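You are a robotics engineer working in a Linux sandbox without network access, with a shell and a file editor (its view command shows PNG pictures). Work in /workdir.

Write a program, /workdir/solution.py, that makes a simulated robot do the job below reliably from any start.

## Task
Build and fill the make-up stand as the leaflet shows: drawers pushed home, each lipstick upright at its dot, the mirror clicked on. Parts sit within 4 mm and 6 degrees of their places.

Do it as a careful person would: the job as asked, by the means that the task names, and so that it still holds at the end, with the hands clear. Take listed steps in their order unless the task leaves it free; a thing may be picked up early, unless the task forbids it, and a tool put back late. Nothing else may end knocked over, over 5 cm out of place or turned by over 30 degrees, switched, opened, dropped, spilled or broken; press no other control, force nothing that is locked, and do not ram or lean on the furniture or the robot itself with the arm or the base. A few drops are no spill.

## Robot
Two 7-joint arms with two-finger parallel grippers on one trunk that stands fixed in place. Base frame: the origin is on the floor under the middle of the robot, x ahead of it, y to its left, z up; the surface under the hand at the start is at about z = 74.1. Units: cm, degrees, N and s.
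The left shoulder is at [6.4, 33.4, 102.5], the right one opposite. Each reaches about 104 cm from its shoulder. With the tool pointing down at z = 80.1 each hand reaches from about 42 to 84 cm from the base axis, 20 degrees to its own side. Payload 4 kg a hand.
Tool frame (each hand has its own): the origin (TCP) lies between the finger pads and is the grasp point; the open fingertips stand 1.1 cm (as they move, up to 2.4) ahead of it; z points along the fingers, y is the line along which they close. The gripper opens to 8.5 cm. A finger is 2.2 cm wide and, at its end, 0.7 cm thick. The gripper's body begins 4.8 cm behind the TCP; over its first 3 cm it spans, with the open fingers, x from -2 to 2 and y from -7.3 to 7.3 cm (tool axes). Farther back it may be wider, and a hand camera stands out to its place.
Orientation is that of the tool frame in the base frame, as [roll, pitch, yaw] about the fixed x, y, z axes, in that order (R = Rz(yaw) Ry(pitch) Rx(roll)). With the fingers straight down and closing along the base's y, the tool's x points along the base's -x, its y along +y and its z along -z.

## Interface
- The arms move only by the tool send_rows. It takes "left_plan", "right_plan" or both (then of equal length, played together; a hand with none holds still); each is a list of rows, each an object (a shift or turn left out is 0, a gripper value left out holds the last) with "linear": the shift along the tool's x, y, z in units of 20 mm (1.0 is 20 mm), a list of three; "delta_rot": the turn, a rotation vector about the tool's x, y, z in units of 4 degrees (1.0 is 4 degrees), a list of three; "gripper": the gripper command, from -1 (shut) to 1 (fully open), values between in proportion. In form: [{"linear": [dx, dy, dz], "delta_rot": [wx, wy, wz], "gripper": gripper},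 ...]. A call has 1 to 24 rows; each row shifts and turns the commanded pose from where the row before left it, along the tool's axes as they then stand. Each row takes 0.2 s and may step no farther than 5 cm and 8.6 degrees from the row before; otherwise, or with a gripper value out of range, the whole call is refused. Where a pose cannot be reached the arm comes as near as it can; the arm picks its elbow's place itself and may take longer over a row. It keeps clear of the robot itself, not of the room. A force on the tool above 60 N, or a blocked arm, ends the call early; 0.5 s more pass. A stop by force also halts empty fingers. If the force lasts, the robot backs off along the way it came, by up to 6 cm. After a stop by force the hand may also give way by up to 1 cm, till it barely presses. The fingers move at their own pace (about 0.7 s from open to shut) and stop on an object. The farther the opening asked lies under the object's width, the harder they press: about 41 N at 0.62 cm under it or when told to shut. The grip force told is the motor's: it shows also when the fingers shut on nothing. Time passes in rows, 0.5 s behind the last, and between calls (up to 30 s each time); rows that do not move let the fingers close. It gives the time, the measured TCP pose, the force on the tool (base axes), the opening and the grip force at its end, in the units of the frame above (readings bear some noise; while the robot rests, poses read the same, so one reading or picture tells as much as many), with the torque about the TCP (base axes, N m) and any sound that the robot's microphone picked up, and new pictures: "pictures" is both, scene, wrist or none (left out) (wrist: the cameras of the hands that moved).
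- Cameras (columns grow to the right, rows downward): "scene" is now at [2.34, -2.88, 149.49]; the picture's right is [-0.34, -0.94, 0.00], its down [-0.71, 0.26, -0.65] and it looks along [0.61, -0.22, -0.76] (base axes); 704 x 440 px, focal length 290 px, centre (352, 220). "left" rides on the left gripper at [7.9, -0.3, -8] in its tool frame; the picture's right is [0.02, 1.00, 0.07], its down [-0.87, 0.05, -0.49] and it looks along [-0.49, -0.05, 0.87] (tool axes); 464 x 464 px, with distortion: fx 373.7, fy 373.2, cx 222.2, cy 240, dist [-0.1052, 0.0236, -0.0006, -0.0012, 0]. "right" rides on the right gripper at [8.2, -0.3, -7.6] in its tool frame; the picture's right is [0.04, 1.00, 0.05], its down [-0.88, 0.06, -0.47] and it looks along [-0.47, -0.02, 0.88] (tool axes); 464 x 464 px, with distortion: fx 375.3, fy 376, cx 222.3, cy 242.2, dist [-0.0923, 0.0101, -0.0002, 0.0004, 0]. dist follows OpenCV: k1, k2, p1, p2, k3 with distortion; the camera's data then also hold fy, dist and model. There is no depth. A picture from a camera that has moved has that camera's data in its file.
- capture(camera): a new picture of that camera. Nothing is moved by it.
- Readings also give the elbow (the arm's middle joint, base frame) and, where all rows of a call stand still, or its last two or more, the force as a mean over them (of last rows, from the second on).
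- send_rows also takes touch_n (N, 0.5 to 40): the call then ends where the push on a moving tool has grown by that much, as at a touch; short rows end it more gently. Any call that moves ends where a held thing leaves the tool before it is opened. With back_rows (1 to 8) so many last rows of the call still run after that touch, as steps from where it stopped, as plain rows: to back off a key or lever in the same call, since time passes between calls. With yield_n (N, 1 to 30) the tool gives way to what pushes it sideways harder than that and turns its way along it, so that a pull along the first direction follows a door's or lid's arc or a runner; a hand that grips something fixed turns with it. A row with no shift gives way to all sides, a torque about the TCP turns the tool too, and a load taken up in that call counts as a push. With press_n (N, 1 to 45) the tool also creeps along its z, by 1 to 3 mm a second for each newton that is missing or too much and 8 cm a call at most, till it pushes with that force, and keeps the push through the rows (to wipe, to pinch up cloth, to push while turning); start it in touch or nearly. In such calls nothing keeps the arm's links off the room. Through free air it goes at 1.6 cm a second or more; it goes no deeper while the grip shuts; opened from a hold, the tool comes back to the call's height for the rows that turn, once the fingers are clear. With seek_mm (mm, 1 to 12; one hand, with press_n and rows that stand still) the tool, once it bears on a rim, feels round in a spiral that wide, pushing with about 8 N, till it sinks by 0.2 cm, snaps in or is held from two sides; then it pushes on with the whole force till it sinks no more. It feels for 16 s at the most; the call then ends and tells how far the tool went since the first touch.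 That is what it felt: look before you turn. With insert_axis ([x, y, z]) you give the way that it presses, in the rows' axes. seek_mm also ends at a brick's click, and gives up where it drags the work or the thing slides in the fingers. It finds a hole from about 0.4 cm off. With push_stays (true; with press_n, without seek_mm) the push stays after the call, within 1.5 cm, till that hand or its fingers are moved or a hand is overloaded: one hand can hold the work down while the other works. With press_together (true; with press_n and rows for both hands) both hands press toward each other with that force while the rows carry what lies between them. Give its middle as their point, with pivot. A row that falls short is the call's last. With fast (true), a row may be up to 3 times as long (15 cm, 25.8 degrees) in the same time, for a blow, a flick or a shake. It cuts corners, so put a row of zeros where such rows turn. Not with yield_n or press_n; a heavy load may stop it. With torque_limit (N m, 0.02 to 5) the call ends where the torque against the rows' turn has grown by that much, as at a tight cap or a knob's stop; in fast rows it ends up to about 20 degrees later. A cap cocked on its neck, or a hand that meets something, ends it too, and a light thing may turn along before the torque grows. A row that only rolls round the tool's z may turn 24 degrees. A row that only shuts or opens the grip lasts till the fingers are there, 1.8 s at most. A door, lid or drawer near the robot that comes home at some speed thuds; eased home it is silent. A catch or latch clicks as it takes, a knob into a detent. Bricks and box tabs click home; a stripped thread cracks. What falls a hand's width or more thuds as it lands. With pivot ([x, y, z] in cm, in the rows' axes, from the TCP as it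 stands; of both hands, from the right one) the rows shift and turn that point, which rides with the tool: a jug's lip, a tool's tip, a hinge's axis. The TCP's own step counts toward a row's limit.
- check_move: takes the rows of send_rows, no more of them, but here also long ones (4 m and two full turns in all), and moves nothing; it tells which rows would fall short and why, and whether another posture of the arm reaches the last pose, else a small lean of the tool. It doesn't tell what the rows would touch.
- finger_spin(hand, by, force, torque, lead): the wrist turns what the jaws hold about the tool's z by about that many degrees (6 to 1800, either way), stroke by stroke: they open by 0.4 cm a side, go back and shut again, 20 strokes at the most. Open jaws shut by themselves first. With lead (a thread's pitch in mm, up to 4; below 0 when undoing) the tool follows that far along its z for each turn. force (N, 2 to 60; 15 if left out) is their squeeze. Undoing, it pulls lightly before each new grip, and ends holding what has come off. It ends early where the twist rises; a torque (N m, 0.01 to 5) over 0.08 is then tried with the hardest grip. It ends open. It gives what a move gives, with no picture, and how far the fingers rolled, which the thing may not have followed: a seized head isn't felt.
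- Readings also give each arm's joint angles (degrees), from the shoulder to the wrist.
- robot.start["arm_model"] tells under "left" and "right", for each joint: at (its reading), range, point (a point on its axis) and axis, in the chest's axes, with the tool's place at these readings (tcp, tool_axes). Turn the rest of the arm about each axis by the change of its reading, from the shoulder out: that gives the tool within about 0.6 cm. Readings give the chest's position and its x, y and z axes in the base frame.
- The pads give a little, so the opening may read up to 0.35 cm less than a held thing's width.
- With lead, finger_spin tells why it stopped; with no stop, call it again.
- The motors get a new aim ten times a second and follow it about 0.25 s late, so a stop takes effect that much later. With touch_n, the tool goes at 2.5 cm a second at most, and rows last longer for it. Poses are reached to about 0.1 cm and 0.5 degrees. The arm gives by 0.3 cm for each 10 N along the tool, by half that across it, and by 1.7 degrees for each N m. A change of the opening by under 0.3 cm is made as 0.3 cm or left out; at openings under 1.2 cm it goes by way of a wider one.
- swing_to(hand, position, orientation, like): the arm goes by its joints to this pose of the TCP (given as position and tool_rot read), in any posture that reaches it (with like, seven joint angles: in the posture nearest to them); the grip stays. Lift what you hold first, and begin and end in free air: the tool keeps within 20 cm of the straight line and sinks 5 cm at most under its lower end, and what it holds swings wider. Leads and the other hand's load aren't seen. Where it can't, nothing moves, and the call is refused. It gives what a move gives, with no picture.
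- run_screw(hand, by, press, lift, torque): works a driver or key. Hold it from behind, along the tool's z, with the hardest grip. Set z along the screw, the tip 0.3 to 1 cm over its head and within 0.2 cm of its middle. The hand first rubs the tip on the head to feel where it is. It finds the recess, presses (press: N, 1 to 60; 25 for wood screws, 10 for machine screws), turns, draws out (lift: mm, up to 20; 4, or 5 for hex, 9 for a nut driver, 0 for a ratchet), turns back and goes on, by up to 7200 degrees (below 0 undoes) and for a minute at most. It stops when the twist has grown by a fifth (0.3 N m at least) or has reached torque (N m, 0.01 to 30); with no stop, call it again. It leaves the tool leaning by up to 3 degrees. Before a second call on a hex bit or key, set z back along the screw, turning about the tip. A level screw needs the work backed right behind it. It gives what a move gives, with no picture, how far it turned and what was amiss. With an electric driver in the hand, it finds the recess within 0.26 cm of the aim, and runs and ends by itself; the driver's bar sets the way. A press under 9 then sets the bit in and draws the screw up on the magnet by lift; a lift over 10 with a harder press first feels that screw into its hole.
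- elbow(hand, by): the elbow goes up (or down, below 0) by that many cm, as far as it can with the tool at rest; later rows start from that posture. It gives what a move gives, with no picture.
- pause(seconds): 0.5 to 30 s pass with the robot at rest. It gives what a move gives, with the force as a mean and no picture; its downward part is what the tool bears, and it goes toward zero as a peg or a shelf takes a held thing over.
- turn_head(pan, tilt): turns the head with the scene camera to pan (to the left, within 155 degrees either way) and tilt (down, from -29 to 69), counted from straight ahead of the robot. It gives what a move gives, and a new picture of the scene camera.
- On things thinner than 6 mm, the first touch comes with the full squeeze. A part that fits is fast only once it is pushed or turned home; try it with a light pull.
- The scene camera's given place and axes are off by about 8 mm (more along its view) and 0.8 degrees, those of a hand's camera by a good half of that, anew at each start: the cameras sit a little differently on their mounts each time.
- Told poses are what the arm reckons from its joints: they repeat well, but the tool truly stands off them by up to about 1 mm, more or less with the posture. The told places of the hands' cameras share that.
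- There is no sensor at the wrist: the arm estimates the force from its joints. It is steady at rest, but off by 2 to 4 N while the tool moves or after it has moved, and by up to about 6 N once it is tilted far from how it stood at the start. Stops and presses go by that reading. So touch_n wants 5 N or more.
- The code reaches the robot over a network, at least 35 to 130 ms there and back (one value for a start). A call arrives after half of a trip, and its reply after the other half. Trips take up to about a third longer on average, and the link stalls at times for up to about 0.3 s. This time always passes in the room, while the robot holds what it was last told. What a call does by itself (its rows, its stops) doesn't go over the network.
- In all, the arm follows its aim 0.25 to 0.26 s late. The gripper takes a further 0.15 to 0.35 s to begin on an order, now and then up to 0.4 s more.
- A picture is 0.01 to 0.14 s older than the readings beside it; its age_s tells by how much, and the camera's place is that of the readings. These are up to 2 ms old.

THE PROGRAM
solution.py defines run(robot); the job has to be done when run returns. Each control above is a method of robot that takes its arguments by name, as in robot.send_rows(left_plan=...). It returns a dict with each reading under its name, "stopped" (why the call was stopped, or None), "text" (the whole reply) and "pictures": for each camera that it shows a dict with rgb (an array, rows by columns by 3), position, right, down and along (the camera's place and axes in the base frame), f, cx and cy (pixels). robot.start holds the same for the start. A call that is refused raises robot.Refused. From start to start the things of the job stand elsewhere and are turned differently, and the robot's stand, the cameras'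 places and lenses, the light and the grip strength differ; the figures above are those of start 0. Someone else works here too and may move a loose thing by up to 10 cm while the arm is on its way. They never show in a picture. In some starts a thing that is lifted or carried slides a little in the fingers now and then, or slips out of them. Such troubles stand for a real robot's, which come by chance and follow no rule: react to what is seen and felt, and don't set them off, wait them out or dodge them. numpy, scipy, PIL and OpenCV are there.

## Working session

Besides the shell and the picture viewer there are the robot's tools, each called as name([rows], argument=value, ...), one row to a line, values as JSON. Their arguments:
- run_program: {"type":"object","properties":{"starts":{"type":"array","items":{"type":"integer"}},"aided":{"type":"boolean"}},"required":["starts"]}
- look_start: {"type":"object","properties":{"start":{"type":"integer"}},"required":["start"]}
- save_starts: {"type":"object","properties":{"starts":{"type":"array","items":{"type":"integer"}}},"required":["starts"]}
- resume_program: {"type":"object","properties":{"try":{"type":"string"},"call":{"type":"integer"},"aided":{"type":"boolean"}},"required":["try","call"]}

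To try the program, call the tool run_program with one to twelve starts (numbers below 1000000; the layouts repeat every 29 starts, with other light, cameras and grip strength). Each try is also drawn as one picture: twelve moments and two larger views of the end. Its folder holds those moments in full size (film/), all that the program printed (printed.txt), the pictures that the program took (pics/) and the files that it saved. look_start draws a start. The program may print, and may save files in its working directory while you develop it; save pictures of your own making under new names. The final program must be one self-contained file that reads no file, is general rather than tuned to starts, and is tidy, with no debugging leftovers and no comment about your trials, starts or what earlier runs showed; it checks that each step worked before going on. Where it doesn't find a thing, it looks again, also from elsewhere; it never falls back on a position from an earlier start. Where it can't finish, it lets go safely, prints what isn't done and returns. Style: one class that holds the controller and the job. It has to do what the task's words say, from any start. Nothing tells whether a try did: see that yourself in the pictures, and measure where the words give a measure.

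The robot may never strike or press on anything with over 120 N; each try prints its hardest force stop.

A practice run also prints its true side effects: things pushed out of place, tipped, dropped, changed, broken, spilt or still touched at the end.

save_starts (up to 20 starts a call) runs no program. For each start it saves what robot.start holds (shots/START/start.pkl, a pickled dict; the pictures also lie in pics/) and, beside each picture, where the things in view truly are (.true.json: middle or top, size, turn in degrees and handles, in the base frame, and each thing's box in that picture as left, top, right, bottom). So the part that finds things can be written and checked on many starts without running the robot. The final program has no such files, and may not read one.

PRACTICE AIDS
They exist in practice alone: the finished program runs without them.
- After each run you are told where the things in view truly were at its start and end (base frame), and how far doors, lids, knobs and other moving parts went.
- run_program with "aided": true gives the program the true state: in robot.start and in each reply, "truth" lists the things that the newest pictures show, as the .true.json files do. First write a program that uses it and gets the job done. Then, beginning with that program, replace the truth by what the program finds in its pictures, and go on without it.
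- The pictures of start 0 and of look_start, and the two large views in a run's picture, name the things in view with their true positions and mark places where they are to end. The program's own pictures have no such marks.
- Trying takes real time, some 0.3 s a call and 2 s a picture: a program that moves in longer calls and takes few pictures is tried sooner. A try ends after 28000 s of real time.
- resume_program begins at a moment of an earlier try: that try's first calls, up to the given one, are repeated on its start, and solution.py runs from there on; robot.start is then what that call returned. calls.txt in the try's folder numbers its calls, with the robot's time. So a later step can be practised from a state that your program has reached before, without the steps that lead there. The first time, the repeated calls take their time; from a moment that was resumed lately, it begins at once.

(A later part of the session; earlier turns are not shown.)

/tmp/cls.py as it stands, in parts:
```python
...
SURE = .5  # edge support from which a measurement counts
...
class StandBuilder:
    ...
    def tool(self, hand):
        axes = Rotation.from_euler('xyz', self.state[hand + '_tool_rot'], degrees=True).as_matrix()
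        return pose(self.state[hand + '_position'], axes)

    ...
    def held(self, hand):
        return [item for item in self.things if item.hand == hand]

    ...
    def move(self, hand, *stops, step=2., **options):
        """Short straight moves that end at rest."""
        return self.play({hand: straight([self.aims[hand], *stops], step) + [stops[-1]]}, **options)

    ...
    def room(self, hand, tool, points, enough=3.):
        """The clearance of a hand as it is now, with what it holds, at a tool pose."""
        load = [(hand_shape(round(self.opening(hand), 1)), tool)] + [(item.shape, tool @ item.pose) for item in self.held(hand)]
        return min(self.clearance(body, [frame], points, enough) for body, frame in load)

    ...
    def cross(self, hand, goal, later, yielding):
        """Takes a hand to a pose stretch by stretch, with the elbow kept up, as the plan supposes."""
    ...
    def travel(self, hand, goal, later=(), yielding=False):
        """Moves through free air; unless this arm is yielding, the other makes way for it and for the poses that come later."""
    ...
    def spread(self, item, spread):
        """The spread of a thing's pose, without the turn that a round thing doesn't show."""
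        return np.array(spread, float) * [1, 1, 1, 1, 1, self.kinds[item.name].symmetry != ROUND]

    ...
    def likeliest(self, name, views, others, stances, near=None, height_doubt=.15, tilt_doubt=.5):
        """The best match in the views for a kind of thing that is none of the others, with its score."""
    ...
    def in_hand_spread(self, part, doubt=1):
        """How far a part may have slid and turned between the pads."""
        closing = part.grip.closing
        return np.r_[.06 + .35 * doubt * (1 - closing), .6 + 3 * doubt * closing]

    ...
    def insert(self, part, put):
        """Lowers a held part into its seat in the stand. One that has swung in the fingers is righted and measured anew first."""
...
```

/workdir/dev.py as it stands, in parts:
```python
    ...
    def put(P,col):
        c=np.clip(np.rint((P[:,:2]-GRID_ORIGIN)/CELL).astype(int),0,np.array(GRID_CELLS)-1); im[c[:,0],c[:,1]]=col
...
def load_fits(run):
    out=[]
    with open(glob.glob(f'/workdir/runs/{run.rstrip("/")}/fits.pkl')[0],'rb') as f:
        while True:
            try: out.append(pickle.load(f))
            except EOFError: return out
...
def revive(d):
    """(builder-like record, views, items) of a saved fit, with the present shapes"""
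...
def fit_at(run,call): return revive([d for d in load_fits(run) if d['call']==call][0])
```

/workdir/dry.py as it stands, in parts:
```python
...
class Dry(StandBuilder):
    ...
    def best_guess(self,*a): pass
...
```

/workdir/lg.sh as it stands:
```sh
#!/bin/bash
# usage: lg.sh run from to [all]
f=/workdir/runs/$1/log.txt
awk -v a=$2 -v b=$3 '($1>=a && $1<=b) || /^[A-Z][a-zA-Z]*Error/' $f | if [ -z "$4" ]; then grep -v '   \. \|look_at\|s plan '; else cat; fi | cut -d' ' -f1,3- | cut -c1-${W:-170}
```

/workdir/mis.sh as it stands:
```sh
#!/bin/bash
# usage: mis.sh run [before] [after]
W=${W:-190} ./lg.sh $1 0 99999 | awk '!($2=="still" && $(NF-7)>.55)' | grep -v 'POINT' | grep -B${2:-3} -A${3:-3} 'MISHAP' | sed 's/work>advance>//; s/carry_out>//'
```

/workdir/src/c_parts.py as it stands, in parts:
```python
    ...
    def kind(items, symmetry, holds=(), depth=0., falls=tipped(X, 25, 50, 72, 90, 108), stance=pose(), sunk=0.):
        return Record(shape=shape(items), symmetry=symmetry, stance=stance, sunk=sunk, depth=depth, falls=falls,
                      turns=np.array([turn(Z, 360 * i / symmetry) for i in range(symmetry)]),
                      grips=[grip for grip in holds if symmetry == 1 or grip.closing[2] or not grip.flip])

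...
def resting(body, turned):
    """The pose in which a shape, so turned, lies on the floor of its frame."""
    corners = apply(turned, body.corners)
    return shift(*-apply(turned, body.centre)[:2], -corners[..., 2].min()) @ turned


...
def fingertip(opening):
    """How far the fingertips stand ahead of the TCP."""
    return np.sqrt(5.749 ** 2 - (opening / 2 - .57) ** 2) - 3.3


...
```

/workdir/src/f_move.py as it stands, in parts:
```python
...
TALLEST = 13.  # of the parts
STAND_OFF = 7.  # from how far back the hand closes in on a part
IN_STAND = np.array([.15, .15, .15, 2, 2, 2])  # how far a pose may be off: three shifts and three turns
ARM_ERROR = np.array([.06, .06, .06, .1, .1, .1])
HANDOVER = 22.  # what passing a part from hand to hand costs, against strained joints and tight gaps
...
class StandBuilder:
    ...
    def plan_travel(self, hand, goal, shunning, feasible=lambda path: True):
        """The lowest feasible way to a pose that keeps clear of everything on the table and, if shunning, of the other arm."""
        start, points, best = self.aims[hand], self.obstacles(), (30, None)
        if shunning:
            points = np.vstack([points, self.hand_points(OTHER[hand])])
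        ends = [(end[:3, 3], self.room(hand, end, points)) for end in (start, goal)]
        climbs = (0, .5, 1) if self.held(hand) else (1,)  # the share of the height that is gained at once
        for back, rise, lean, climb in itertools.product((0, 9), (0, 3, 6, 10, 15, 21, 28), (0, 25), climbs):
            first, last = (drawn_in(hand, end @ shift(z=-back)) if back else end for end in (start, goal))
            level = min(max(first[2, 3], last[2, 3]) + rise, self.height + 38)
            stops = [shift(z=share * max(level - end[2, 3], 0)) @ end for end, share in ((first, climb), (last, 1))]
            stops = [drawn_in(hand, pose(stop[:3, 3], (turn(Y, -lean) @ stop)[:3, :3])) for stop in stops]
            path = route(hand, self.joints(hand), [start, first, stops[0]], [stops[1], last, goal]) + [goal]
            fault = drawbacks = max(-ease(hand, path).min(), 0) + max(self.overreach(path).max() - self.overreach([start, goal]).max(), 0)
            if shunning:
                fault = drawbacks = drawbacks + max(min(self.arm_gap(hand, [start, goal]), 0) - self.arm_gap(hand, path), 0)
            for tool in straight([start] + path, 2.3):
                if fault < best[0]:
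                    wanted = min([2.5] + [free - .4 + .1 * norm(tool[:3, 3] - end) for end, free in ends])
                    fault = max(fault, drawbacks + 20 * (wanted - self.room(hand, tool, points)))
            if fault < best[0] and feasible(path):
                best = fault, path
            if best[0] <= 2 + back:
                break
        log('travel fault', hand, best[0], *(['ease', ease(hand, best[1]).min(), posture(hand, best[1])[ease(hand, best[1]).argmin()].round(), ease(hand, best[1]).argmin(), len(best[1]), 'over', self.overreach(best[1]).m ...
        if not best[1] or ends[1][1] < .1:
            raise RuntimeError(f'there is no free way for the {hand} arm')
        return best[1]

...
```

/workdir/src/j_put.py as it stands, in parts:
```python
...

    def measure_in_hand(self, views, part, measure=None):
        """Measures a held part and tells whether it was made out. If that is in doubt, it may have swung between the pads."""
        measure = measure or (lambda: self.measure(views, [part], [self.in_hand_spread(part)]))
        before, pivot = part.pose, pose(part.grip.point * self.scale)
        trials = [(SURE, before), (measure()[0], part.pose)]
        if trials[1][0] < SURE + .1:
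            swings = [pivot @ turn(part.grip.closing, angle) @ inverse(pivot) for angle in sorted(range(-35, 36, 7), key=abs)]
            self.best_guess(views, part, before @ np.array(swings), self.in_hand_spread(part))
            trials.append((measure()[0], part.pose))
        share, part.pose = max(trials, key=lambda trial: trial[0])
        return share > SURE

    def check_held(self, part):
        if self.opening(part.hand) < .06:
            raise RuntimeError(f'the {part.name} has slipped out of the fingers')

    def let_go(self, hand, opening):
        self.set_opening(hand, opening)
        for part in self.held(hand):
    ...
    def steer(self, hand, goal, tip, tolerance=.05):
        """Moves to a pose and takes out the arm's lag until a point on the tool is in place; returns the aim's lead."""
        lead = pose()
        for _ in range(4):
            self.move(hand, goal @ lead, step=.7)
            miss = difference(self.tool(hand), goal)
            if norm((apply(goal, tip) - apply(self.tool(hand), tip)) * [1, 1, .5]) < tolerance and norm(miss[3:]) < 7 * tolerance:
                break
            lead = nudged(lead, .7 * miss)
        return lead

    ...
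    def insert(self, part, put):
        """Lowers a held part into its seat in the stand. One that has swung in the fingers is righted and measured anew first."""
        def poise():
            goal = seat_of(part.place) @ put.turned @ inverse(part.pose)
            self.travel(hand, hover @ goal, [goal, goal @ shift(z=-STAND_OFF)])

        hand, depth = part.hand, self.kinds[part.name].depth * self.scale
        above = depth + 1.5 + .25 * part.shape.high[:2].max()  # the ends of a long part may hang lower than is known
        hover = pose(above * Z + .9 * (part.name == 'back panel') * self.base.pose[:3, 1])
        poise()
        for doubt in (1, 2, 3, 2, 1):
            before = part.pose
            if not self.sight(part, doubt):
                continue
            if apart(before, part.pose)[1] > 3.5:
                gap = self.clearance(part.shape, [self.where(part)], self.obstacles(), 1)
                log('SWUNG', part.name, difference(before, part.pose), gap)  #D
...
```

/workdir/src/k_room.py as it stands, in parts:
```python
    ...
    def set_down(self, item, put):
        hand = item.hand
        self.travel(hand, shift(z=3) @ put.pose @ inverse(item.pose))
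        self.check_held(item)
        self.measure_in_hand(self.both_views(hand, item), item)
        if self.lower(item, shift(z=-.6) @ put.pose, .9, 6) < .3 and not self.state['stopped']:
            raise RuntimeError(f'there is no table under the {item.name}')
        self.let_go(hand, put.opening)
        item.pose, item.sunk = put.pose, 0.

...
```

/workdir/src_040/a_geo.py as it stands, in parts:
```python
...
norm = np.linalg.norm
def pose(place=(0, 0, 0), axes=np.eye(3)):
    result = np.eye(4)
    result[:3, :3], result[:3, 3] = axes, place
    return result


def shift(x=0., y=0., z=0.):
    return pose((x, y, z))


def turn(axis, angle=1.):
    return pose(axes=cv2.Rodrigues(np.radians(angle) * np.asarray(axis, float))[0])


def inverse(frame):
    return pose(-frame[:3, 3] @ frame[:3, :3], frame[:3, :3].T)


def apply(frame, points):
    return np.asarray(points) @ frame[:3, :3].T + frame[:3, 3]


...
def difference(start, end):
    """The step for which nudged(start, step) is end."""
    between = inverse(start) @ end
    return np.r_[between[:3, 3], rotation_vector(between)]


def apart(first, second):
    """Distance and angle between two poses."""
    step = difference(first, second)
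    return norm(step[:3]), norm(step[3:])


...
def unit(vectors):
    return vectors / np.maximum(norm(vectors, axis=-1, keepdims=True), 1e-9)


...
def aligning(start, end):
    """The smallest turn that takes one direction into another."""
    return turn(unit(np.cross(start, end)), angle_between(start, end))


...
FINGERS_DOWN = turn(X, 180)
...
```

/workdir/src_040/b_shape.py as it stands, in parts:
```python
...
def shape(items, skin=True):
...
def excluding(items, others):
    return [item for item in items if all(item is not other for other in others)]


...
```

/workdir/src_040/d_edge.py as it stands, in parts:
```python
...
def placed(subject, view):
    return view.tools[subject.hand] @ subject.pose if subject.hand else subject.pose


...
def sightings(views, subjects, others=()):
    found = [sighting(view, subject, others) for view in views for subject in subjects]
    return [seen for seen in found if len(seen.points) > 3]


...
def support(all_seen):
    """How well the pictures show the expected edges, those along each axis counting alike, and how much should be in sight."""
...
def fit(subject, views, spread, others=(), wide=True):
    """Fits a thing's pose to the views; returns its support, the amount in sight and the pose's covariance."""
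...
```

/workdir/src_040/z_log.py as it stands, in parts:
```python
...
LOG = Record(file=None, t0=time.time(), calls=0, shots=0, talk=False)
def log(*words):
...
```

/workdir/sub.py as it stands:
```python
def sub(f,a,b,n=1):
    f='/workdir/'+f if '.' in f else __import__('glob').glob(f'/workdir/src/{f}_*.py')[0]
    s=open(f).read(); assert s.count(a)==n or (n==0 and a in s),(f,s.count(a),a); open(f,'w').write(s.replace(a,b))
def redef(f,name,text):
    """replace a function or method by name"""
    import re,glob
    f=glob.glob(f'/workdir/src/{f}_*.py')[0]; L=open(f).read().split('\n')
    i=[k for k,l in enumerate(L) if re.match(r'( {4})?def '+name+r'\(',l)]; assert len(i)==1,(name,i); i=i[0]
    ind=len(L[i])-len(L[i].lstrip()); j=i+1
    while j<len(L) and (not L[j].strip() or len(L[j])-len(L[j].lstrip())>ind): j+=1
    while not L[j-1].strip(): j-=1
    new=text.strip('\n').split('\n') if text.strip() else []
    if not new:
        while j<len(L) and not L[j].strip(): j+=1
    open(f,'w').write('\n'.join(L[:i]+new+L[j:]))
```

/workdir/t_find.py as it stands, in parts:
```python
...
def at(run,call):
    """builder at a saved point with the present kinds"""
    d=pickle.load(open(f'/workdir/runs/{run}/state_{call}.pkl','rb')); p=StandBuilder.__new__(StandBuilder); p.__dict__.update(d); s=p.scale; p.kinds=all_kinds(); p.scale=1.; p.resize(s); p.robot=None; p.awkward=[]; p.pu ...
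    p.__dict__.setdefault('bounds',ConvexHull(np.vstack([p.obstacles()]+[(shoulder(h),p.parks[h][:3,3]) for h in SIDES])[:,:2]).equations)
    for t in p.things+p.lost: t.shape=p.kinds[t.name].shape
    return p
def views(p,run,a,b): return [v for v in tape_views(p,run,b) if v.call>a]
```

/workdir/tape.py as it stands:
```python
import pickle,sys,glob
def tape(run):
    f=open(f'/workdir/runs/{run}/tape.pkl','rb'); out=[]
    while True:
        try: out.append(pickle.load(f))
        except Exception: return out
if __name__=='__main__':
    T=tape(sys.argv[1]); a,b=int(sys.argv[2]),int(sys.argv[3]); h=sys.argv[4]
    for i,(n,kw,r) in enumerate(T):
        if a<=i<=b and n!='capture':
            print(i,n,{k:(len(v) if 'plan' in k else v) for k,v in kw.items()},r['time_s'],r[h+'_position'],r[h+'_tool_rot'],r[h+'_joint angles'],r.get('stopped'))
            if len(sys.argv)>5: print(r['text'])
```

```bash
cd /workdir && cat > t_slide.py <<'EOF'
from dev import *
import time,collections
out=collections.defaultdict(list); t0=time.time()
for run in sys.argv[1:]:
    for d in load_fits(run):
        n,F,h,s=d['things'][d['items'][0]]
        if not h: continue
        p,V,items=revive(d); part=items[0]; p.where=lambda t:placed(t,V[0])
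        closing=abs(np.round(part.pose[1,:3])); part.grip=Record(closing=closing); spread=p.in_hand_spread(part)
        true=part.pose; down=unit(-V[0].tools[h][2,:3]*[1,0,1]); res=[]
        for off in (0,1.3,2.2):
            before=pose(-off*down)@true; sc=[]
            for way in (0,.8,1.6,2.4):
                part.pose=pose(way*down)@before
                r=fit(part,V,p.spread(part,spread),excluding(p.things,[part])); sc.append((r.support*r.amount/(r.amount+8)+.04*(way==0),apart(part.pose,true)[0]))
            res.append(sc)
        good=max([s for s,e in res[0] if e<.3],default=0); bad=max([s for s,e in res[0] if e>=.3],default=0)
        errs=[max(sc)[1] for sc in res]
        out[n.split()[-1]+str(len(V))].append((good-bad,errs,run[-2:],d['call']))
for k,v in sorted(out.items()):
    v.sort(key=lambda x:x[0]); E=np.array([x[1] for x in v])
    print(k,len(v),'margin',' '.join(f'{x[0]:.2f}({x[2]}:{x[3]})' for x in v[:4]),'med %.2f'%np.median([x[0] for x in v]),'wrong',(E>.3).sum(0))
print(time.time()-t0)
EOF
(python t_slide.py 041_start42 041_start45 041_start46 041_start47 > /tmp/s1.txt &  python t_slide.py 041_start48 041_start49 041_start55 040_start36 > /tmp/s2.txt; wait); cat /tmp/s1.txt /tmp/s2.txt
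```

```text
brush2 16 margin 0.13(47:878) 0.15(42:709) 0.19(45:757) 0.20(42:742) med 0.21 wrong [0 0 0]
deck1 4 margin 0.42(47:485) 0.53(45:187) 0.54(46:200) 0.63(42:239) med 0.54 wrong [0 0 0]
deck2 8 margin 0.41(47:507) 0.45(45:207) 0.46(45:201) 0.46(47:500) med 0.48 wrong [0 0 0]
drawer1 20 margin -0.34(45:255) -0.01(45:313) 0.04(45:313) 0.05(45:368) med 0.09 wrong [2 8 7]
drawer2 44 margin -0.37(45:331) -0.36(45:270) -0.36(45:331) -0.33(45:381) med 0.06 wrong [15 15 19]
lipstick2 25 margin 0.11(47:680) 0.15(46:359) 0.15(47:704) 0.15(42:606) med 0.18 wrong [0 0 0]
mirror2 4 margin 0.35(47:980) 0.41(42:868) 0.41(45:998) 0.49(46:772) med 0.41 wrong [0 0 0]
panel2 12 margin 0.33(47:452) 0.34(42:224) 0.35(42:217) 0.38(42:214) med 0.42 wrong [0 0 0]
post2 4 margin 0.16(46:741) 0.18(45:971) 0.21(42:838) 0.28(47:950) med 0.19 wrong [0 0 0]
upright1 1 margin 0.31(47:403) med 0.31 wrong [0 0 0]
upright2 39 margin 0.12(47:93) 0.15(45:96) 0.17(45:148) 0.18(46:97) med 0.32 wrong [0 0 0]
157.42312383651733
brush2 21 margin -0.63(55:521) -0.16(55:512) -0.15(55:512) -0.13(55:523) med 0.18 wrong [5 5 2]
deck1 9 margin 0.01(36:309) 0.01(36:372) 0.35(36:245) 0.40(49:187) med 0.49 wrong [0 2 2]
deck2 23 margin -0.72(36:325) -0.70(36:384) -0.70(36:321) -0.70(36:259) med -0.32 wrong [13 10 13]
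drawer1 10 margin 0.05(49:299) 0.06(36:504) 0.14(36:565) 0.24(55:281) med 0.31 wrong [0 1 0]
drawer2 17 margin 0.09(49:317) 0.22(36:523) 0.25(48:317) 0.28(36:513) med 0.42 wrong [0 0 0]
lipstick2 26 margin 0.12(49:456) 0.14(49:523) 0.15(55:451) 0.15(48:546) med 0.19 wrong [0 0 0]
mirror2 3 margin 0.23(55:667) 0.25(36:938) 0.38(49:722) med 0.25 wrong [0 0 0]
panel1 1 margin 0.18(48:206) med 0.18 wrong [0 1 0]
panel2 9 margin 0.20(36:230) 0.27(48:240) 0.34(36:223) 0.36(55:171) med 0.38 wrong [0 0 0]
post2 5 margin -0.14(48:795) -0.13(48:789) 0.15(49:692) 0.21(55:645) med 0.15 wrong [2 2 0]
upright2 29 margin 0.09(48:117) 0.22(49:79) 0.25(49:107) 0.28(49:72) med 0.34 wrong [0 0 0]
157.16769981384277
```

```bash
cd /workdir && W=200 ./lg.sh 041_start55 498 540 all | cut -c1-200; W=200 ./lg.sh 041_start45 240 272 all | cut -c1-200
```

```text
498 measure shadow brush 0.57 [0.01 0.03 0 -0.02 0.01 0]
499    . l 6 [50.53 -1.96 86.21] err [-0.09 -0.03 0.1] 0.18 F [-0.5 0.2 1.4] open 3.49  
500    . l 4 [50.49 -1.96 81.95] err [-0.11 -0.03 0.04] 0.18 F [-0.2 -0.6 2.1] open 3.49 {'touch_n': 9} 
501    . l 2 [50.51 -1.95 81.97] err [-0.09 -0.02 0.06] 0.13 F [0.5 -0.5 2.2] open 1.20  
504    . l 60 [50.5 -2.01 87.28] err [-0.1 -0.08 0.07] 0.24 F [-0.1 -0.2 0.7] open 1.20 {'touch_n': 40} 
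506    . l 10 [60.32 7.64 96.06] err [-0.04 -0.02 0.04] 0.22 F [-0.6 -0.7 1.5] open 1.20  
507    . l 8 [66.25 14.22 93.46] err [-0.06 -0.09 0.08] 0.11 F [0.5 0 1.4] open 1.20  
508 look_at right 18.56
510    . r 11 [56.35 -10.84 105.96] err [0.14 0.07 0.08] 0.25 F [-3 -0.5 0] open 8.53  
511    . r 10 [64.27 -1.25 89.14] err [0.13 0 0.09] 0.34 F [-1.2 -1.2 -1.7] open 8.53  
512 measure shadow brush 0.56 [-0.09 -0.04 -0.16 -0.14 0.31 0] deck 0.71 [0.04 -0.06 -0.06 0.17 0.06 -0.24] [0.07 0.08 0.05 -0.19 0.01 -0.03]
512 measure shadow brush 0.56 [-0.03 -0.01 -0.01 -0.13 0.17 0] deck 0.71 [0 0 -0.01 0.09 0.02 -0.01] [0.07 0.1 0.05 -0.18 0.02 -0.06]
513    . l 3 [66.18 14.25 92.14] err [-0.03 -0.05 0] 0.23 F [1 0.1 1.7] open 1.20  
514    . l 2 [66.19 14.25 92.14] err [-0.04 -0.08 0] 0.39 F [0.9 0.2 1.9] open 1.20  
515    . l 2 [66.19 14.25 92.15] err [-0.06 -0.12 0.01] 0.55 F [1 0.2 1.8] open 1.20  
516    . l 2 [66.23 14.31 92.17] err [-0.03 -0.09 0.03] 0.40 F [0.1 0 1.8] open 1.20  
517    . l 15 [66.24 14.28 91.22] err [-0.01 -0.11 2.08] 0.31 F [0.5 -0.5 2.4] open 1.20 {'touch_n': 14} stopped in row 11 (left hand): touch; the commanded pose now lies on the row's line, as far alo
518    . l 2 [66.28 14.36 91.21] err [0.04 0.08 -0.01] 0.54 F [-3.2 -0.5 10.2] open 1.20 {'press_n': 12, 'seek_mm': 4, 'insert_axis': [-0.01570731731182068, 0.003490220782221151, 0.9998705408910479]} 
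518 short shadow brush 1.99
519    . l 4 [66.3 14.34 92.87] err [0.02 -0.02 -0.61] 0.17 F [-1.1 -0.1 1.3] open 1.20  
520 look_at right 12.91
521 measure shadow brush 0.50 [0 0.08 -0.62 0.1 0.6 0] deck 0.70 [-0.04 0 0.01 0.04 0.02 0.21] [0.07 0.09 0.04 -0.17 0.01 -0.05]
521 measure shadow brush 0.44 [0 0.02 -0.36 0.14 -0.05 0] deck 0.70 [0 0 0 0.02 0.01 -0.01] [0.06 0.09 0.04 -0.16 0.01 -0.06]
522 look_at right 12.91
523 measure shadow brush 0.47 [-0.02 0.06 -0.76 0.08 0.68 0] deck 0.72 [0 0.01 0 0.02 0 0.01] [0.07 0.1 0.03 -0.16 0.02 -0.07]
523 measure shadow brush 0.69 [0.01 0.04 -1.24 0.41 -0.07 0] deck 0.72 [0 0 0 0.01 0 0] [0.07 0.1 0.03 -0.16 0.02 -0.07]
524    . l 3 [66.18 14.25 94.02] err [0 0.03 0.03] 0.19 F [-0.7 0.3 1] open 1.20  
525    . l 2 [66.18 14.25 94.02] err [0 0.05 0.05] 0.32 F [-0.6 0.4 1] open 1.20  
526    . l 2 [66.18 14.25 94.02] err [0 0.07 0.07] 0.45 F [-0.7 0.1 1] open 1.20  
527    . l 2 [66.14 14.1 94] err [-0.04 -0.06 0.07] 0.24 F [-1.3 -0.5 0.6] open 1.20  
528    . l 15 [66.18 14.2 91.23] err [-0.02 -0.04 0.29] 0.18 F [-1.6 -0.2 4] open 1.20 {'touch_n': 14} 
528 short shadow brush 0.16
529    . l 2 [66.18 14.19 90.98] err [-0.02 -0.05 0.04] 0.18 F [-0.1 -0.3 0.9] open 3.53  
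530    . l 7 [66.12 14.17 98.1] err [0.04 -0.01 0.16] 0.18 F [-1 -1.1 0.3] open 3.53  
531 look_at right 17.65
532 measure shadow brush 0.70 [0.08 0.05 0.18 -0.02 0.33 0] deck 0.72 [-0.01 0.02 0.06 0.04 0.04 -0.05] [0.05 0.06 0.04 -0.1 0.03 -0.07]
532 PLACED shadow brush [-0.08 0.03 0.04 -0.24 -0.42 0]
532 POINT 15
532 plan powder brush left [0 0 7] 50 6.42 3.50 left [0 0 7] 50 5.90 3.50 meet None cost 12.32
532 plan powder brush None
532 plan powder brush None
532 plan powder brush None
532 plan shadow brush left [0 0 7] 0 2.53 3.50 left [0 0 7] 0 0.34 3.50 meet None cost 2.87
532 CHOSEN shadow brush left [0 0 7] 0 2.53 3.50 left [0 0 7] 0 0.34 3.50 meet None cost 2.87
533    . l 2 [66.11 14.18 98.07] err [0.03 0 0.13] 0.18 F [-1 -1.1 0.2] open 3.53  
535    . r 11 [54.91 -13.87 105.45] err [0.17 0.08 0.15] 0.38 F [-2.1 -0.4 0.1] open 8.53  
536    . r 10 [44.17 -43.89 108.33] err [0.17 0.11 0.33] 0.22 F [-0.5 0.6 0.3] open 8.53  
538    . l 11 [53.35 -9.82 89.02] err [-0.05 0.05 0.06] 0.22 F [-0.5 0.7 1.2] open 3.53  
539 measure shadow brush 0.73 [-0.08 -0.01 0 -0.01 0.01 0]
540    . l 6 [53.29 -9.88 86.23] err [-0.03 0 0.07] 0.24 F [-1 -0.1 0.9] open 3.53  
240    . r 7 [65.95 -32.05 80.14] err [0.1 -0.1 0.8] 0.38 F [-0.9 1.2 -0.3] open 1.80 {'touch_n': 6} stopped in row 6 (right hand): touch; the commanded pose now lies on the row's line, as far along a
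241    . r 2 [65.95 -32.05 80.14] err [0 0 0] 0.00 F [-0.8 1.2 -0.7] open 4.24  
242    . r 7 [65.78 -31.99 87.16] err [-0.05 0 0.02] 0.00 F [-0.5 0 0.8] open 4.24  
242 POINT 6
242 plan drawer right [2.4 -5.8 4] 10 7.02 2.80 right [2.4 -5.8 4] 10 10.33 0.90 meet None cost 17.35
242 plan drawer right [2.4 -5.8 4] 0 5.66 2.80 right [2.4 -5.8 4] 0 7.23 2.80 meet None cost 12.89
242 plan drawer None
242 plan drawer None
242 CHOSEN drawer right [2.4 -5.8 4] 0 5.66 2.80 right [2.4 -5.8 4] 0 7.23 2.80 meet None cost 12.89
243    . r 2 [65.79 -32 87.15] err [-0.04 -0.01 0.01] 0.00 F [-0.5 0.1 0.8] open 2.83  
245    . l 13 [58.97 16.52 106.85] err [-0.06 0.03 0.07] 0.29 F [1.8 -1.2 0] open 8.52  
246    . l 11 [43.8 44.06 108.07] err [-0.2 0.06 0.07] 0.24 F [1.2 0 0.2] open 8.52  
248    . r 11 [56.08 -5.21 90.29] err [-0.1 0.06 0.13] 0.09 F [-0.7 0.2 -1.6] open 2.83  
249    . r 9 [40.92 9.79 86.08] err [-0.1 0.03 0.19] 0.32 F [0.3 0.8 -0.4] open 2.83  
250 measure drawer 0.90 [-0.01 0 -0.01 0 0.05 -0.01]
251    . r 6 [40.92 9.72 83.21] err [-0.04 0.01 0.19] 0.26 F [0.5 -0.6 -0.9] open 2.83  
252    . r 4 [40.91 9.76 78.96] err [-0.06 0.03 0.14] 0.26 F [-1.2 0.1 0.6] open 2.83 {'touch_n': 9} 
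253    . r 2 [40.93 9.75 78.98] err [-0.04 0.02 0.16] 0.26 F [-1.2 -0.3 3] open 0.40  
254    . r 7 [40.92 9.7 82.06] err [-0.05 -0.03 0.24] 0.27 F [-0.1 1.2 -3.1] open 0.36 {'touch_n': 40} 
255 measure drawer 0.34 [-0.57 0.03 0.27 0 -1.48 0.13]
255 measure drawer 0.35 [-0.27 0.04 0.04 0.02 1.95 0.18]
257    . r 9 [47.91 1.11 97.07] err [-0.06 -0.1 0.22] 0.29 F [-0.7 1.1 -2.6] open 0.36  
258    . r 9 [55.8 -18.59 96.96] err [-0.07 -0.02 0.12] 0.33 F [-2.1 -0.1 -2.6] open 0.36  
259    . r 8 [56.62 -26.31 81.19] err [0.01 0.03 0] 0.25 F [-0.8 0.6 -3.3] open 0.36  
260 look_at left 30.97
262    . l 10 [50.3 32.18 107.05] err [-0.1 0.1 0.12] 0.36 F [-1.7 -0.5 0.7] open 8.52  
263    . l 10 [52.25 16.15 106.93] err [-0.11 0.01 0.1] 0.21 F [-0.6 1.5 1.5] open 8.52  
264    . l 10 [47.16 -1.86 107.6] err [-0.11 0.08 0.15] 0.09 F [1.7 0 0.4] open 8.52  
265    . l 9 [40.53 -11.55 96.73] err [-0.18 0.08 0.19] 0.27 F [0.6 0.7 -0.3] open 8.52  
266 measure drawer 0.27 [0.28 0.04 -1.12 -1.13 0.15 -0.12] deck 0.81 [-0.05 -0.05 0.05 0.03 -0.01 -0.05] [-0.03 0.01 0.04 -0.08 -0.05 -0.03]
266 measure drawer 0.26 [0.19 0.15 0.32 -1.08 -0.54 0.74] deck 0.81 [0.03 0.03 0.02 0.03 -0.01 0.02] [-0.01 0 0.03 -0.05 -0.02 -0.02]
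267 look_at left 24.68
268 measure drawer 0.28 [0.24 0.06 -1.18 -0.91 0.08 0.07] deck 0.82 [0.02 0.01 0.01 0.02 -0.01 0.01] [0 0 0.02 -0.02 0.01 -0.02]
268 measure drawer 0.24 [0.07 0.07 0.15 -0.54 0.11 0.06] deck 0.82 [0 0.01 0 0.02 0 0.01] [0 0 0.01 0 0.01 -0.02]
269 look_at left 24.68
270 measure drawer 0.34 [-4.01 0 -1.19 -0.75 -0.72 0.56] deck 0.81 [-0.03 -0.06 0.01 -0.01 0 -0.04] [-0.01 0.03 0.04 -0.06 -0.02 0]
270 measure drawer 0.20 [-3.35 0.01 -2.44 -0.13 18.35 -0.01] deck 0.81 [0.02 0.06 0 0.01 -0.01 0.04] [0.01 0.01 0.01 -0.02 0.01 -0.01]
271 look_at left 24.68
272 measure drawer 0.27 [0.19 0.09 -1.17 -0.7 0.32 -0.08] deck 0.82 [0 -0.01 0 0 0 -0.01] [0 0.01 0.01 -0.02 0 -0.01]
272 measure drawer 0.23 [0.27 0.04 0.24 -1.07 -0.93 0.32] deck 0.82 [-0.02 -0.02 0 0.01 0.01 -0.03] [-0.01 0.03 0.01 -0.03 -0.02 0]
272 MISHAP the drawer does not go in work>advance>carry_out>slide_in
272 POINT mishap
```

```bash
cd /workdir && sed -e 's/p,V,items=revive(d);/p,V,items=revive(d); V=V[:1];/' -e 's/for way in (0,.8,1.6,2.4)/for way in (0,.8,1.6,2.4,3.2,4)/' -e 's/e<.3\]/e<.6]/; s/e>=.3\]/e>=.6]/; s/E>.3/E>.6/' t_slide.py > t_slide1.py && (python t_slide1.py 041_start42 041_start46 041_start47 > /tmp/s1.txt &  python t_slide1.py 041_start49 040_start37 040_start38 040_start39 > /tmp/s2.txt; wait); cat /tmp/s1.txt /tmp/s2.txt; ls runs | tail -20
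```

```text
brush1 12 margin -0.19(42:709) 0.04(42:808) 0.04(47:878) 0.06(42:776) med 0.17 wrong [1 4 5]
deck1 9 margin 0.41(47:507) 0.42(47:485) 0.43(47:500) 0.50(46:219) med 0.54 wrong [0 0 0]
drawer1 25 margin -0.02(42:350) 0.09(42:363) 0.09(42:363) 0.09(42:342) med 0.27 wrong [1 4 3]
lipstick1 18 margin 0.03(46:382) 0.07(47:680) 0.08(42:547) 0.08(42:577) med 0.14 wrong [0 0 0]
mirror1 3 margin 0.08(47:980) 0.09(46:772) 0.30(42:868) med 0.09 wrong [0 0 0]
panel1 10 margin -0.79(42:217) -0.00(42:205) 0.01(42:214) 0.03(42:224) med 0.09 wrong [2 2 2]
post1 3 margin 0.09(46:741) 0.23(42:838) 0.26(47:950) med 0.23 wrong [0 0 0]
upright1 33 margin -0.07(47:305) 0.04(46:68) 0.06(47:190) 0.07(42:70) med 0.13 wrong [1 4 2]
70.14408254623413
039_start50
039_start51
039_start60
039_start68
040_start36
040_start37
040_start40
040_start41
040_start63
040_start79
040_start80
040_start89
041_start42
041_start43
041_start45
041_start46
041_start47
041_start48
041_start49
041_start55Traceback (most recent call last):
  File "/workdir/t_slide1.py", line 5, in <module>
    for d in load_fits(run):
             ~~~~~~~~~^^^^^
  File "/workdir/dev.py", line 90, in load_fits
    with open(glob.glob(f'/workdir/runs/{run.rstrip("/")}/fits.pkl')[0],'rb') as f:
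              ~~~~~~~~~~~~~~~~~~~~~~~~~~~~~~~~~~~~~~~~~~~~~~~~~~~~~~^^^
IndexError: list index out of range
```

```bash
cd /workdir && cp -r src src_041 && cat > /tmp/e1.py <<'EOF'
import sys; sys.path.insert(0,'/workdir')
from sub import *
redef('j','measure_in_hand','''
    def measure_in_hand(self, views, part, measure=None):
        """Measures a held part, which may have slid down between the pads, and tells whether it was made out.
        If that is in doubt, it may have swung there, or have been moved before the fingers closed."""
        measure = measure or (lambda: self.measure(views, [part], [self.in_hand_spread(part)]))
        before, gripped, pivot = part.pose, inverse(part.grip.frame), pose(part.grip.point * self.scale)
        down = unit(self.tool(part.hand)[2, :3] * [-1, 0, -1])
        slid = [pose(way * down) @ gripped for way in np.arange(0, 4.1, .8)]
        swung = [before @ pivot @ turn(part.grip.closing, angle) @ inverse(pivot) for angle in range(-35, 36, 7)]
        moved = [pose(way * np.cross(down, Y)) @ gripped for way in np.arange(-8, 8.1, .8) if abs(way) < part.shape.high[:2].max()]
        trials = [(SURE, before)]
        for guesses in (slid, swung + moved):
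            if trials[-1][0] < SURE + .1:
                self.best_guess(views, part, [before] + guesses, self.in_hand_spread(part))
                trials.append((measure()[0], part.pose))
        share, part.pose = max(trials, key=lambda trial: trial[0])
        return share > SURE
''')
sub('j','''        lead = pose()
        for _ in range(4):
            self.move(hand, goal @ lead, step=.7)
''','''        start, lead = self.aims[hand], pose()
        for _ in range(4):
            if self.move(hand, goal @ lead, step=.7, touch_n=20):
                self.move(hand, start)
                raise RuntimeError(f'the {hand} hand met something')
''')
sub('j','''        above = depth + 1.5 + .25 * part.shape.high[:2].max()  # the ends of a long part may hang lower than is known
''','''        above = depth + HOVER + .09 * part.shape.high[:2].max()
''')
sub('k','self.travel(hand, shift(z=3) @ put.pose @ inverse(item.pose))','self.travel(hand, shift(z=HOVER + .5) @ put.pose @ inverse(item.pose))')
sub('f','''STAND_OFF = 7.  # from how far back the hand closes in on a part
''','''STAND_OFF = 7.  # from how far back the hand closes in on a part
HOVER = 3.5  # how high above its seat a part is measured; it may hang lower in the fingers than is known
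''')
sub('f','''                    wanted = min([2.5] + [free - .4 + .1 * norm(tool[:3, 3] - end) for end, free in ends])
                    fault = max(fault, drawbacks + 20 * (wanted - self.room(hand, tool, points)))
''','''                    ways = norm(tool[:3, 3] - [start[:3, 3], goal[:3, 3]], axis=1)
                    wanted, sag = min(2.5, *(rooms - .4 + .1 * ways)), min(1.5, *.15 * ways) * len(self.held(hand))
                    fault = max(fault, drawbacks + 20 * (wanted - self.room(hand, shift(z=-sag) @ tool, points)))
''')
sub('f','''        ends = [(end[:3, 3], self.room(hand, end, points)) for end in (start, goal)]
''','''        rooms = np.array([self.room(hand, end, points) for end in (start, goal)])
''')
sub('f','ends[1][1] < .1','rooms[1] < .1')
EOF
python /tmp/e1.py && python build.py && cat dry.py && for r in 040_start40 041_start46 041_start49 041_start55 041_start42; do grep -A8 -E "measure drawer.*deck" runs/$r/log.txt | grep -A5 "'touch_n': 7" | grep -v "touch_n" | grep " F " | awk '{print $0}' | sed -e 's/.*F \[/[/' -e 's/ open.*//' | tr '\n' ' '; echo; done
```

```text
2378 lines
import sys,os; os.environ['OMP_NUM_THREADS']=os.environ['OPENBLAS_NUM_THREADS']='1'
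import dev
from dev import *
class Dry(StandBuilder):
    def picture(self,hand):
        return Record(told=self.tool(hand)@self.mounts[hand].told,name=hand)
    def lower(self,*a): r=super().lower(*a); self.state["stopped"]="touch"; return r
    def approach(self,part,hold): b=part.pose; super().approach(part,hold); part.pose=b; return True
    def measure(self,views,items,spreads,*a,**k):
        for t in items:
            if not t.hand and getattr(t,'place',None) and t.name!='drawer':
                S=min(seat_of(t.place)@self.kinds[t.name].turns,key=lambda f:apart(f,t.pose)[1])
                if apart(S,t.pose)[0]<.5: t.pose=S
        if len(views)<2 and len(items)>1: self.blind.append(items[0].name)
        return [1.]*len(items)
    def grasp(self,part,hold): self.w=hold.grip.width; super().grasp(part,hold); self.w=0; self.grasps+=1
    def best_guess(self,*a): pass
    def read_dots(self): self.dots_read=True
    def inspect_stand(self,*a): pass
class Fake:
    class Refused(Exception): pass
    def __init__(self,p): self.p=p; self.rows=0
    def check_move(self,**kw): return dict(text='')
    def elbow(self,**kw): return self.p.state
    def send_rows(self,**kw):
        p=self.p; s=dict(p.state,stopped=None,text='',heard='snap'); LOG.calls+=1
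        for h in SIDES:
            if h+'_plan' in kw:
                T=p.tool(h)
                for r in kw[h+'_plan']:
                    st=np.r_[np.array(r['linear'])*2,np.array(r['delta_rot'])*4]; assert norm(st[:3])<5 and norm(st[3:])<8.6,st
                    T=nudged(T,st); self.rows+=1
                    if 'gripper' in r: s[h+'_opening']=max((r['gripper']+1)/2*8.5,p.w if r['gripper']==-1 else 0)
                s[h+'_position']=T[:3,3]; s[h+'_tool_rot']=Rotation.from_matrix(T[:3,:3]).as_euler('xyz',degrees=True); s[h+'_joint angles']=posture(h,[T])[0]
        return s
def one(i):
    LOG.file=open(f'/workdir/w/dry{i}.txt','w'); LOG.calls=0; LOG.t0=t0=time.time(); dev.log_point=lambda s,*w: log('POINT',*w); dev.log_play=lambda *a:0; dev.sightings=lambda *a:0; dev.support=lambda *a:(1,99); dev.fit=lambda *a:Record(support=1,amount=99)
    p=ready(f'/workdir/w/{i}.pkl'); p.__class__=Dry; p.robot=Fake(p); p.w=0; p.grasps=0; p.blind=[]; p.state=dict(p.state)
    for h,side in SIDES.items():
        p.parks[h]=shift(44,side*max(44,side*p.base.pose[1,3]+42),108)@FINGERS_DOWN; T=p.aims[h]=p.parks[h].copy()
        p.state.update({h+'_position':T[:3,3],h+'_tool_rot':Rotation.from_matrix(T[:3,:3]).as_euler('xyz',degrees=True),h+'_joint angles':posture(h,[T])[0]})
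    c=GRID_ORIGIN+2*CELL*np.argwhere((distance_map(np.vstack([apply(t.pose,t.shape.skin[norm(t.shape.skin,axis=1)<3.5]) for t in p.things if t.name in PANELS]))<1.4)[::2,::2]); p.holders=np.vstack([p.holders]+[np.c_[c,np.full(len(c),p.height+z)] for z in (.9,2.6)])
    p.bounds=ConvexHull(np.vstack([p.obstacles()]+[(shoulder(h),p.parks[h][:3,3]) for h in SIDES])[:,:2]).equations
    err=''
    try: p.work()
    except Exception as e: err=repr(e)+' in '+'>'.join(f.name for f in traceback.extract_tb(e.__traceback__)[2:]); log(traceback.format_exc()); pickle.dump({k:v for k,v in p.__dict__.items() if k!='robot'},open(f'/workdir/w/fail{i}.pkl','wb'))
    L=open(LOG.file.name).read().split('\n'); C=[l.split() for l in L if 'CHOSEN' in l]
    hard=[f"{w[3]}{float(w[-1]):.0f}{'' if w[-3]=='None' else 'H'}" for w in C if float(w[-1])>24]
    faults=[round(float(l.split()[5]),1) for l in L if 'travel fault' in l and float(l.split()[5])>4]
    return f"{i}: {len(p.stand)-1}/19 grasps {p.grasps} drags {sum('DRAG' in l for l in L)} rows {p.robot.rows} {time.time()-t0:.0f}s {' '.join(hard)} faults {faults} {'blind '+str(p.blind) if p.blind else ''} {err}"
if __name__=='__main__':
    import multiprocessing as mp
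    ids=sys.argv[1:] or sorted((os.path.basename(f)[:-4] for f in glob.glob('/workdir/w/[0-9]*.pkl')),key=int)
    with mp.Pool(2) as P:
        for r in P.imap(one,ids): print(r,flush=True)
[0.6 0.1 -0.1] [0.5 0.3 -0.7] [0.5 -0.1 -0.8] [-0.7 -1.4 -1.7] [-0.1 0.8 -2.9] [0.4 -0.4 0.6] [-0.1 0.1 0.1] [0.8 -0.8 3.1] [-1 -1.7 -0.3] [0.2 -1.6 -1.3] 
[-0.7 -0.7 -0.6] [-0.2 -0.5 0.6] [0 -1.4 0.5] [0.4 -0.3 -0.6] [-0.3 -0.9 1.4] [-0.3 -0.7 3] [-1.2 -2 3.2] [1.1 -0.5 -1.4] [-1.2 -1.1 -1.1] 
[0.5 0.1 0.8] [0.2 -2.3 -0.7] [0.7 -0.6 -1.3] [0.8 -0.7 -0.9] [0.8 -0.9 -0.8] [0.8 -1.6 0.9] [0 -0.1 -0.7] [0 -0.4 -1.2] 
[-0.7 -1.5 -0.8] [-0.5 -1.1 -0.1] [-0.4 -1.3 1.2] [-0.2 -0.4 0.5] [-0.3 -0.7 0.9] [-0.2 -0.3 2.9] [0.5 -1 3.7] [0.7 -0.7 4.4] [-1.1 -0.5 1] [0.5 -1.1 0] 
[-0.2 2 -0.2] [-0.2 2.8 -0.4] [-0.1 1.6 -0.2] [0.4 0.1 0.6] [-0.8 0.5 0] [-1.2 1.4 1] [-1.3 2.4 1.5] [0.8 -1.7 0.8] [0.7 -0.4 0.3] [0.8 0 0.9] 
```

```bash
cd /workdir && cat > t_hand.py <<'EOF'
from dev import *
import time
LOG.file=open('/dev/null','w'); import dev; dev.log_fit=lambda *a:None
for run,call,pt,closing,lean,w in [('041_start45',255,(2.4,-5.8,4),Y,0,.39),('041_start45',266,(2.4,-5.8,4),Y,0,.39),('041_start48',789,(0,0,5.4),Y,-10,1.2),('041_start55',512,(0,0,7),Y,0,1.2),
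    ('040_start36',245,(0,5.2,2.7),X,-5,2.36),('040_start36',257,(0,5.2,2.7),X,-5,2.36),('040_start36',321,(0,5.2,2.7),X,-5,2.36)]:
    p,V,items=fit_at(run,call); d=items[0]; p.base=None
    d.grip=Record(point=np.array(pt),closing=closing)
    gs=[pose(d.grip.point*p.scale)@aligning(Y,closing)@turn(Y,lean)@FINGERS_DOWN@turn(Z,f)@shift(z=1-fingertip(w*p.scale)) for f in (0,180)]
    d.pose=min(map(inverse,gs),key=lambda g:apart(g,d.pose)[1]); b=d.pose; d.grip.frame=inverse(b)
    p.where=lambda t:placed(t,V[0]); p.tool=lambda h:V[0].tools[h]
    t=time.time(); ok=p.measure_in_hand(V,d); print(run,call,ok,difference(b,d.pose),support(sightings(V,[d],p.things)),time.time()-t)
EOF
python t_hand.py; cat t_find.py; ./mis.sh 041_start43 3 30 | cut -c1-200 | head -90
```

```text
041_start45 255 True [ 5.34 -0.01 -0.06  0.07 -0.04 -0.07] (np.float64(0.7775725854335348), np.float64(105.79148019108997)) 0.6058616638183594
041_start45 266 True [ 5.38 -0.02 -0.04 -0.07 -0.46 -0.08] (np.float64(0.7874431359489426), np.float64(261.5743385342821)) 1.3149573802947998
041_start48 789 True [ 0.05 -0.06 -2.62 -0.47 -2.58 -0.15] (np.float64(0.9154520153498701), np.float64(48.04479031497668)) 0.14751911163330078
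041_start55 512 True [-0.24 -0.06 -2.2  -0.31  1.29  0.  ] (np.float64(0.6388958211540555), np.float64(85.00485850546686)) 0.1307210922241211
040_start36 245 True [ 0.01  0.17 -0.55  5.32 -0.14 -0.02] (np.float64(0.6266550301439423), np.float64(297.5)) 1.3737666606903076
040_start36 257 True [ 0.03  1.22 -2.15 24.92 -0.19  0.11] (np.float64(0.6206327102126222), np.float64(878.6987450539763)) 3.3976454734802246
040_start36 321 True [ 0.03  1.42 -2.46 26.86 -0.28  0.09] (np.float64(0.7175943311212863), np.float64(889.8037326980466)) 3.596727132797241
import dev
from dev import *
def at(run,call):
    """builder at a saved point with the present kinds"""
    d=pickle.load(open(f'/workdir/runs/{run}/state_{call}.pkl','rb')); p=StandBuilder.__new__(StandBuilder); p.__dict__.update(d); s=p.scale; p.kinds=all_kinds(); p.scale=1.; p.resize(s); p.robot=None; p.awkward=[]; p.pushes=[]
    p.__dict__.setdefault('bounds',ConvexHull(np.vstack([p.obstacles()]+[(shoulder(h),p.parks[h][:3,3]) for h in SIDES])[:,:2]).equations)
    for t in p.things+p.lost: t.shape=p.kinds[t.name].shape
    return p
def views(p,run,a,b): return [v for v in tape_views(p,run,b) if v.call>a]
168 PLACED upright [-0.01 -0.03 -0.01 -0.13 0.15 0.11]
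168 CHOSEN back panel left [-2.5 0 5.5] 0 1.51 3.00 left [-2.5 0 5.5] 0 3.01 3.00 meet None cost 4.51
173 measure back panel 0.98 [0 0 0 0.17 0.03 0.03]
179 MISHAP stopped in row 10 (left hand): the held thing left the tool insert>poise>travel>cross>move>play
217 measure base 0.74 [0.02 -0.02 0.03 -0.01 0.08 -0.02] [0 0.02 0.05 0.03 -0.01 -0.02] [-0.05 -0.01 -0.05 -0.07 0.02 0.04] [0.01 0.04 0.05 0.05 -0.02 -0.01]
223 measure drawer 0.57 [0 0.11 0.04 0.17 0.08 -0.09] [0.03 0 -0.08 0.01 0.08 0.03]
230 likeliest back panel 0.33 59 [78.32 16.28 73.38]
235 likeliest back panel 0.33 59 [86.48 16.31 74.15]
241 likeliest back panel 0.35 59 [86.25 13.86 74.09]
265 likeliest back panel 0.33 59 [29.28 -51.23 71.9]
268 ELBOW left [43 56 -38 58 8 44 -26] [58 50 0 59 -36 48 -3]
274 likeliest back panel 0.31 59 [31.82 -38.05 73.56]
298 likeliest back panel 0.30 59 [31.9 -38.15 73.77]
306 MISHAP the back panel is nowhere to be seen take_stock>find_again>find
349 measure base 0.73 [0 0.02 0.01 0.01 0.04 -0.03] [0.03 0 -0.01 0.04 -0.09 -0.02] [-0.04 -0.04 -0.04 -0.02 0.04 0.03] [0.02 0.03 0.02 -0.03 0.04 0]
356 ELBOW right [64 40 27 84 3 23 37] [49 39 0 83 42 28 7]
358 measure drawer 0.53 [0.01 -0.14 -0.08 -0.21 -0.03 0.12] [0 0.01 -0.02 -0.02 -0.01 0.01]
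366 likeliest back panel 0.33 59 [71.49 20.11 75.55]
368 likeliest back panel 0.34 59 [84.82 4.78 75.73]
374 likeliest back panel 0.35 59 [86.4 13.8 73.57]
398 likeliest back panel 0.34 59 [29.31 -51.19 71.96]
404 ELBOW left [52 49 -29 66 13 42 21] [66 46 0 67 -20 43 42]
407 likeliest back panel 0.30 59 [31.81 -38.1 73.61]
431 likeliest back panel 0.30 59 [31.81 -38.23 73.65]
439 MISHAP the back panel is nowhere to be seen take_stock>find_again>find
475 measure base 0.73 [0.09 0.02 0.03 0.04 -0.07 0.01] [-0.01 0 -0.08 -0.03 0.13 0.05] [-0.04 0.06 0.01 -0.05 -0.04 -0.04] [-0.03 0.06 0.01 -0.06 -0.05 -0.04]
482 measure drawer 0.57 [0 0.15 0.04 0.19 0 -0.18] [0.04 0.03 -0.07 -0.04 0.09 0.05]
489 likeliest back panel 0.32 59 [86.26 13.84 74.09]
494 likeliest back panel 0.33 59 [86.33 13.79 73.93]
502 likeliest back panel 0.31 59 [72.72 18.64 73.81]
525 likeliest back panel 0.35 59 [31.04 -50.51 74.48]
529 likeliest back panel 0.32 59 [32.19 -36.23 73.78]
552 likeliest back panel 0.31 59 [31.88 -38.18 73.56]
560 MISHAP the back panel is nowhere to be seen take_stock>find_again>find
```

```bash
cd /workdir && ls runs/041_start43/state_* && cat > /tmp/t1.py <<'EOF'
import sys; sys.path.insert(0,'/workdir')
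from t_find import *
run='041_start43'; p=at(run,306); V=views(p,run,179,230); print(len(V), p.lost[0].name, p.lost[0].pose[:3,3])
item=p.lost[0]; kind=p.kinds[item.name]; near=np.r_[apply(item.pose, item.shape.centre)[:2], p.height + 2]
falls=kind.falls+[turn(Y,a)@turn(X,90) for a in (15,30)]
st=[(kind.stance,kind.sunk)]+[(resting(kind.shape,f),0.) for f in falls]
flat=[s for s,_ in st if abs(s[2,2])<.1 and abs(s[2,:3]).max()>.99]
allst=st+[(shift(z=z)@s,0.) for s in flat for z in np.arange(1.4,10,1.4)]
for name,W in (('all',V),('close',V[-3:])):
    t=time.time(); sc,it=p.likeliest(item.name,W,p.things,allst,near,height_doubt=.5,tilt_doubt=6); log(name,sc,it.pose,time.time()-t)
for z in np.arange(0,10,1.4):
    t=time.time(); sc,it=p.likeliest(item.name,V,p.things,[(shift(z=z)@s,0.) for s in flat],near,height_doubt=.5,tilt_doubt=6); log(z,sc,it.pose,time.time()-t)
EOF
python /tmp/t1.py
```

```text
runs/041_start43/state_109.pkl
runs/041_start43/state_140.pkl
runs/041_start43/state_168.pkl
runs/041_start43/state_179.pkl
runs/041_start43/state_306.pkl
runs/041_start43/state_439.pkl
runs/041_start43/state_560.pkl
runs/041_start43/state_60.pkl
runs/041_start43/state_87.pkl
21 back panel [69.58 18.51 82.4 ]
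230 9s likeliest back panel 0.61 24 [70.73 21.15 79.23]
230 9s all 0.61 [70.73 21.15 79.23 89.7 0 38] 8.55
230 14s likeliest back panel 0.57 30 [70.74 21.16 79.23]
230 14s close 0.57 [70.74 21.16 79.23 89.7 0.1 38] 4.25
230 29s likeliest back panel 0.23 59 [84.47 20.01 73.35]
230 29s 0.00 0.23 [84.47 20.01 73.35 96.8 1.6 -143.1] 15.58
230 48s likeliest back panel 0.30 59 [87.48 19.23 76.99]
230 48s 1.40 0.30 [87.48 19.23 76.99 89.5 11.4 -52.8] 18.98
230 56s likeliest back panel 0.61 24 [70.73 21.15 79.22]
230 56s 2.80 0.61 [70.73 21.15 79.22 89.6 0.1 38] 7.35
230 57s likeliest back panel 0.61 1 [74.73 16.04 79.27]
230 57s 4.20 0.61 [74.73 16.04 79.27 90.3 0 -142] 1.08
230 58s likeliest back panel 0.61 1 [70.73 21.15 79.23]
230 58s 5.60 0.61 [70.73 21.15 79.23 89.7 0 38] 0.99
230 59s likeliest back panel 0.61 1 [74.73 16.04 79.27]
230 59s 7.00 0.61 [74.73 16.04 79.27 90.3 0 -142] 1.03
230 60s likeliest back panel 0.61 1 [74.73 16.04 79.27]
230 60s 8.40 0.61 [74.73 16.04 79.27 90.4 0 -142] 1.19
230 70s likeliest back panel 0.50 31 [74.71 16.12 79.65]
230 70s 9.80 0.50 [74.71 16.12 79.65 94.8 -0.6 -141.6] 10.24
```

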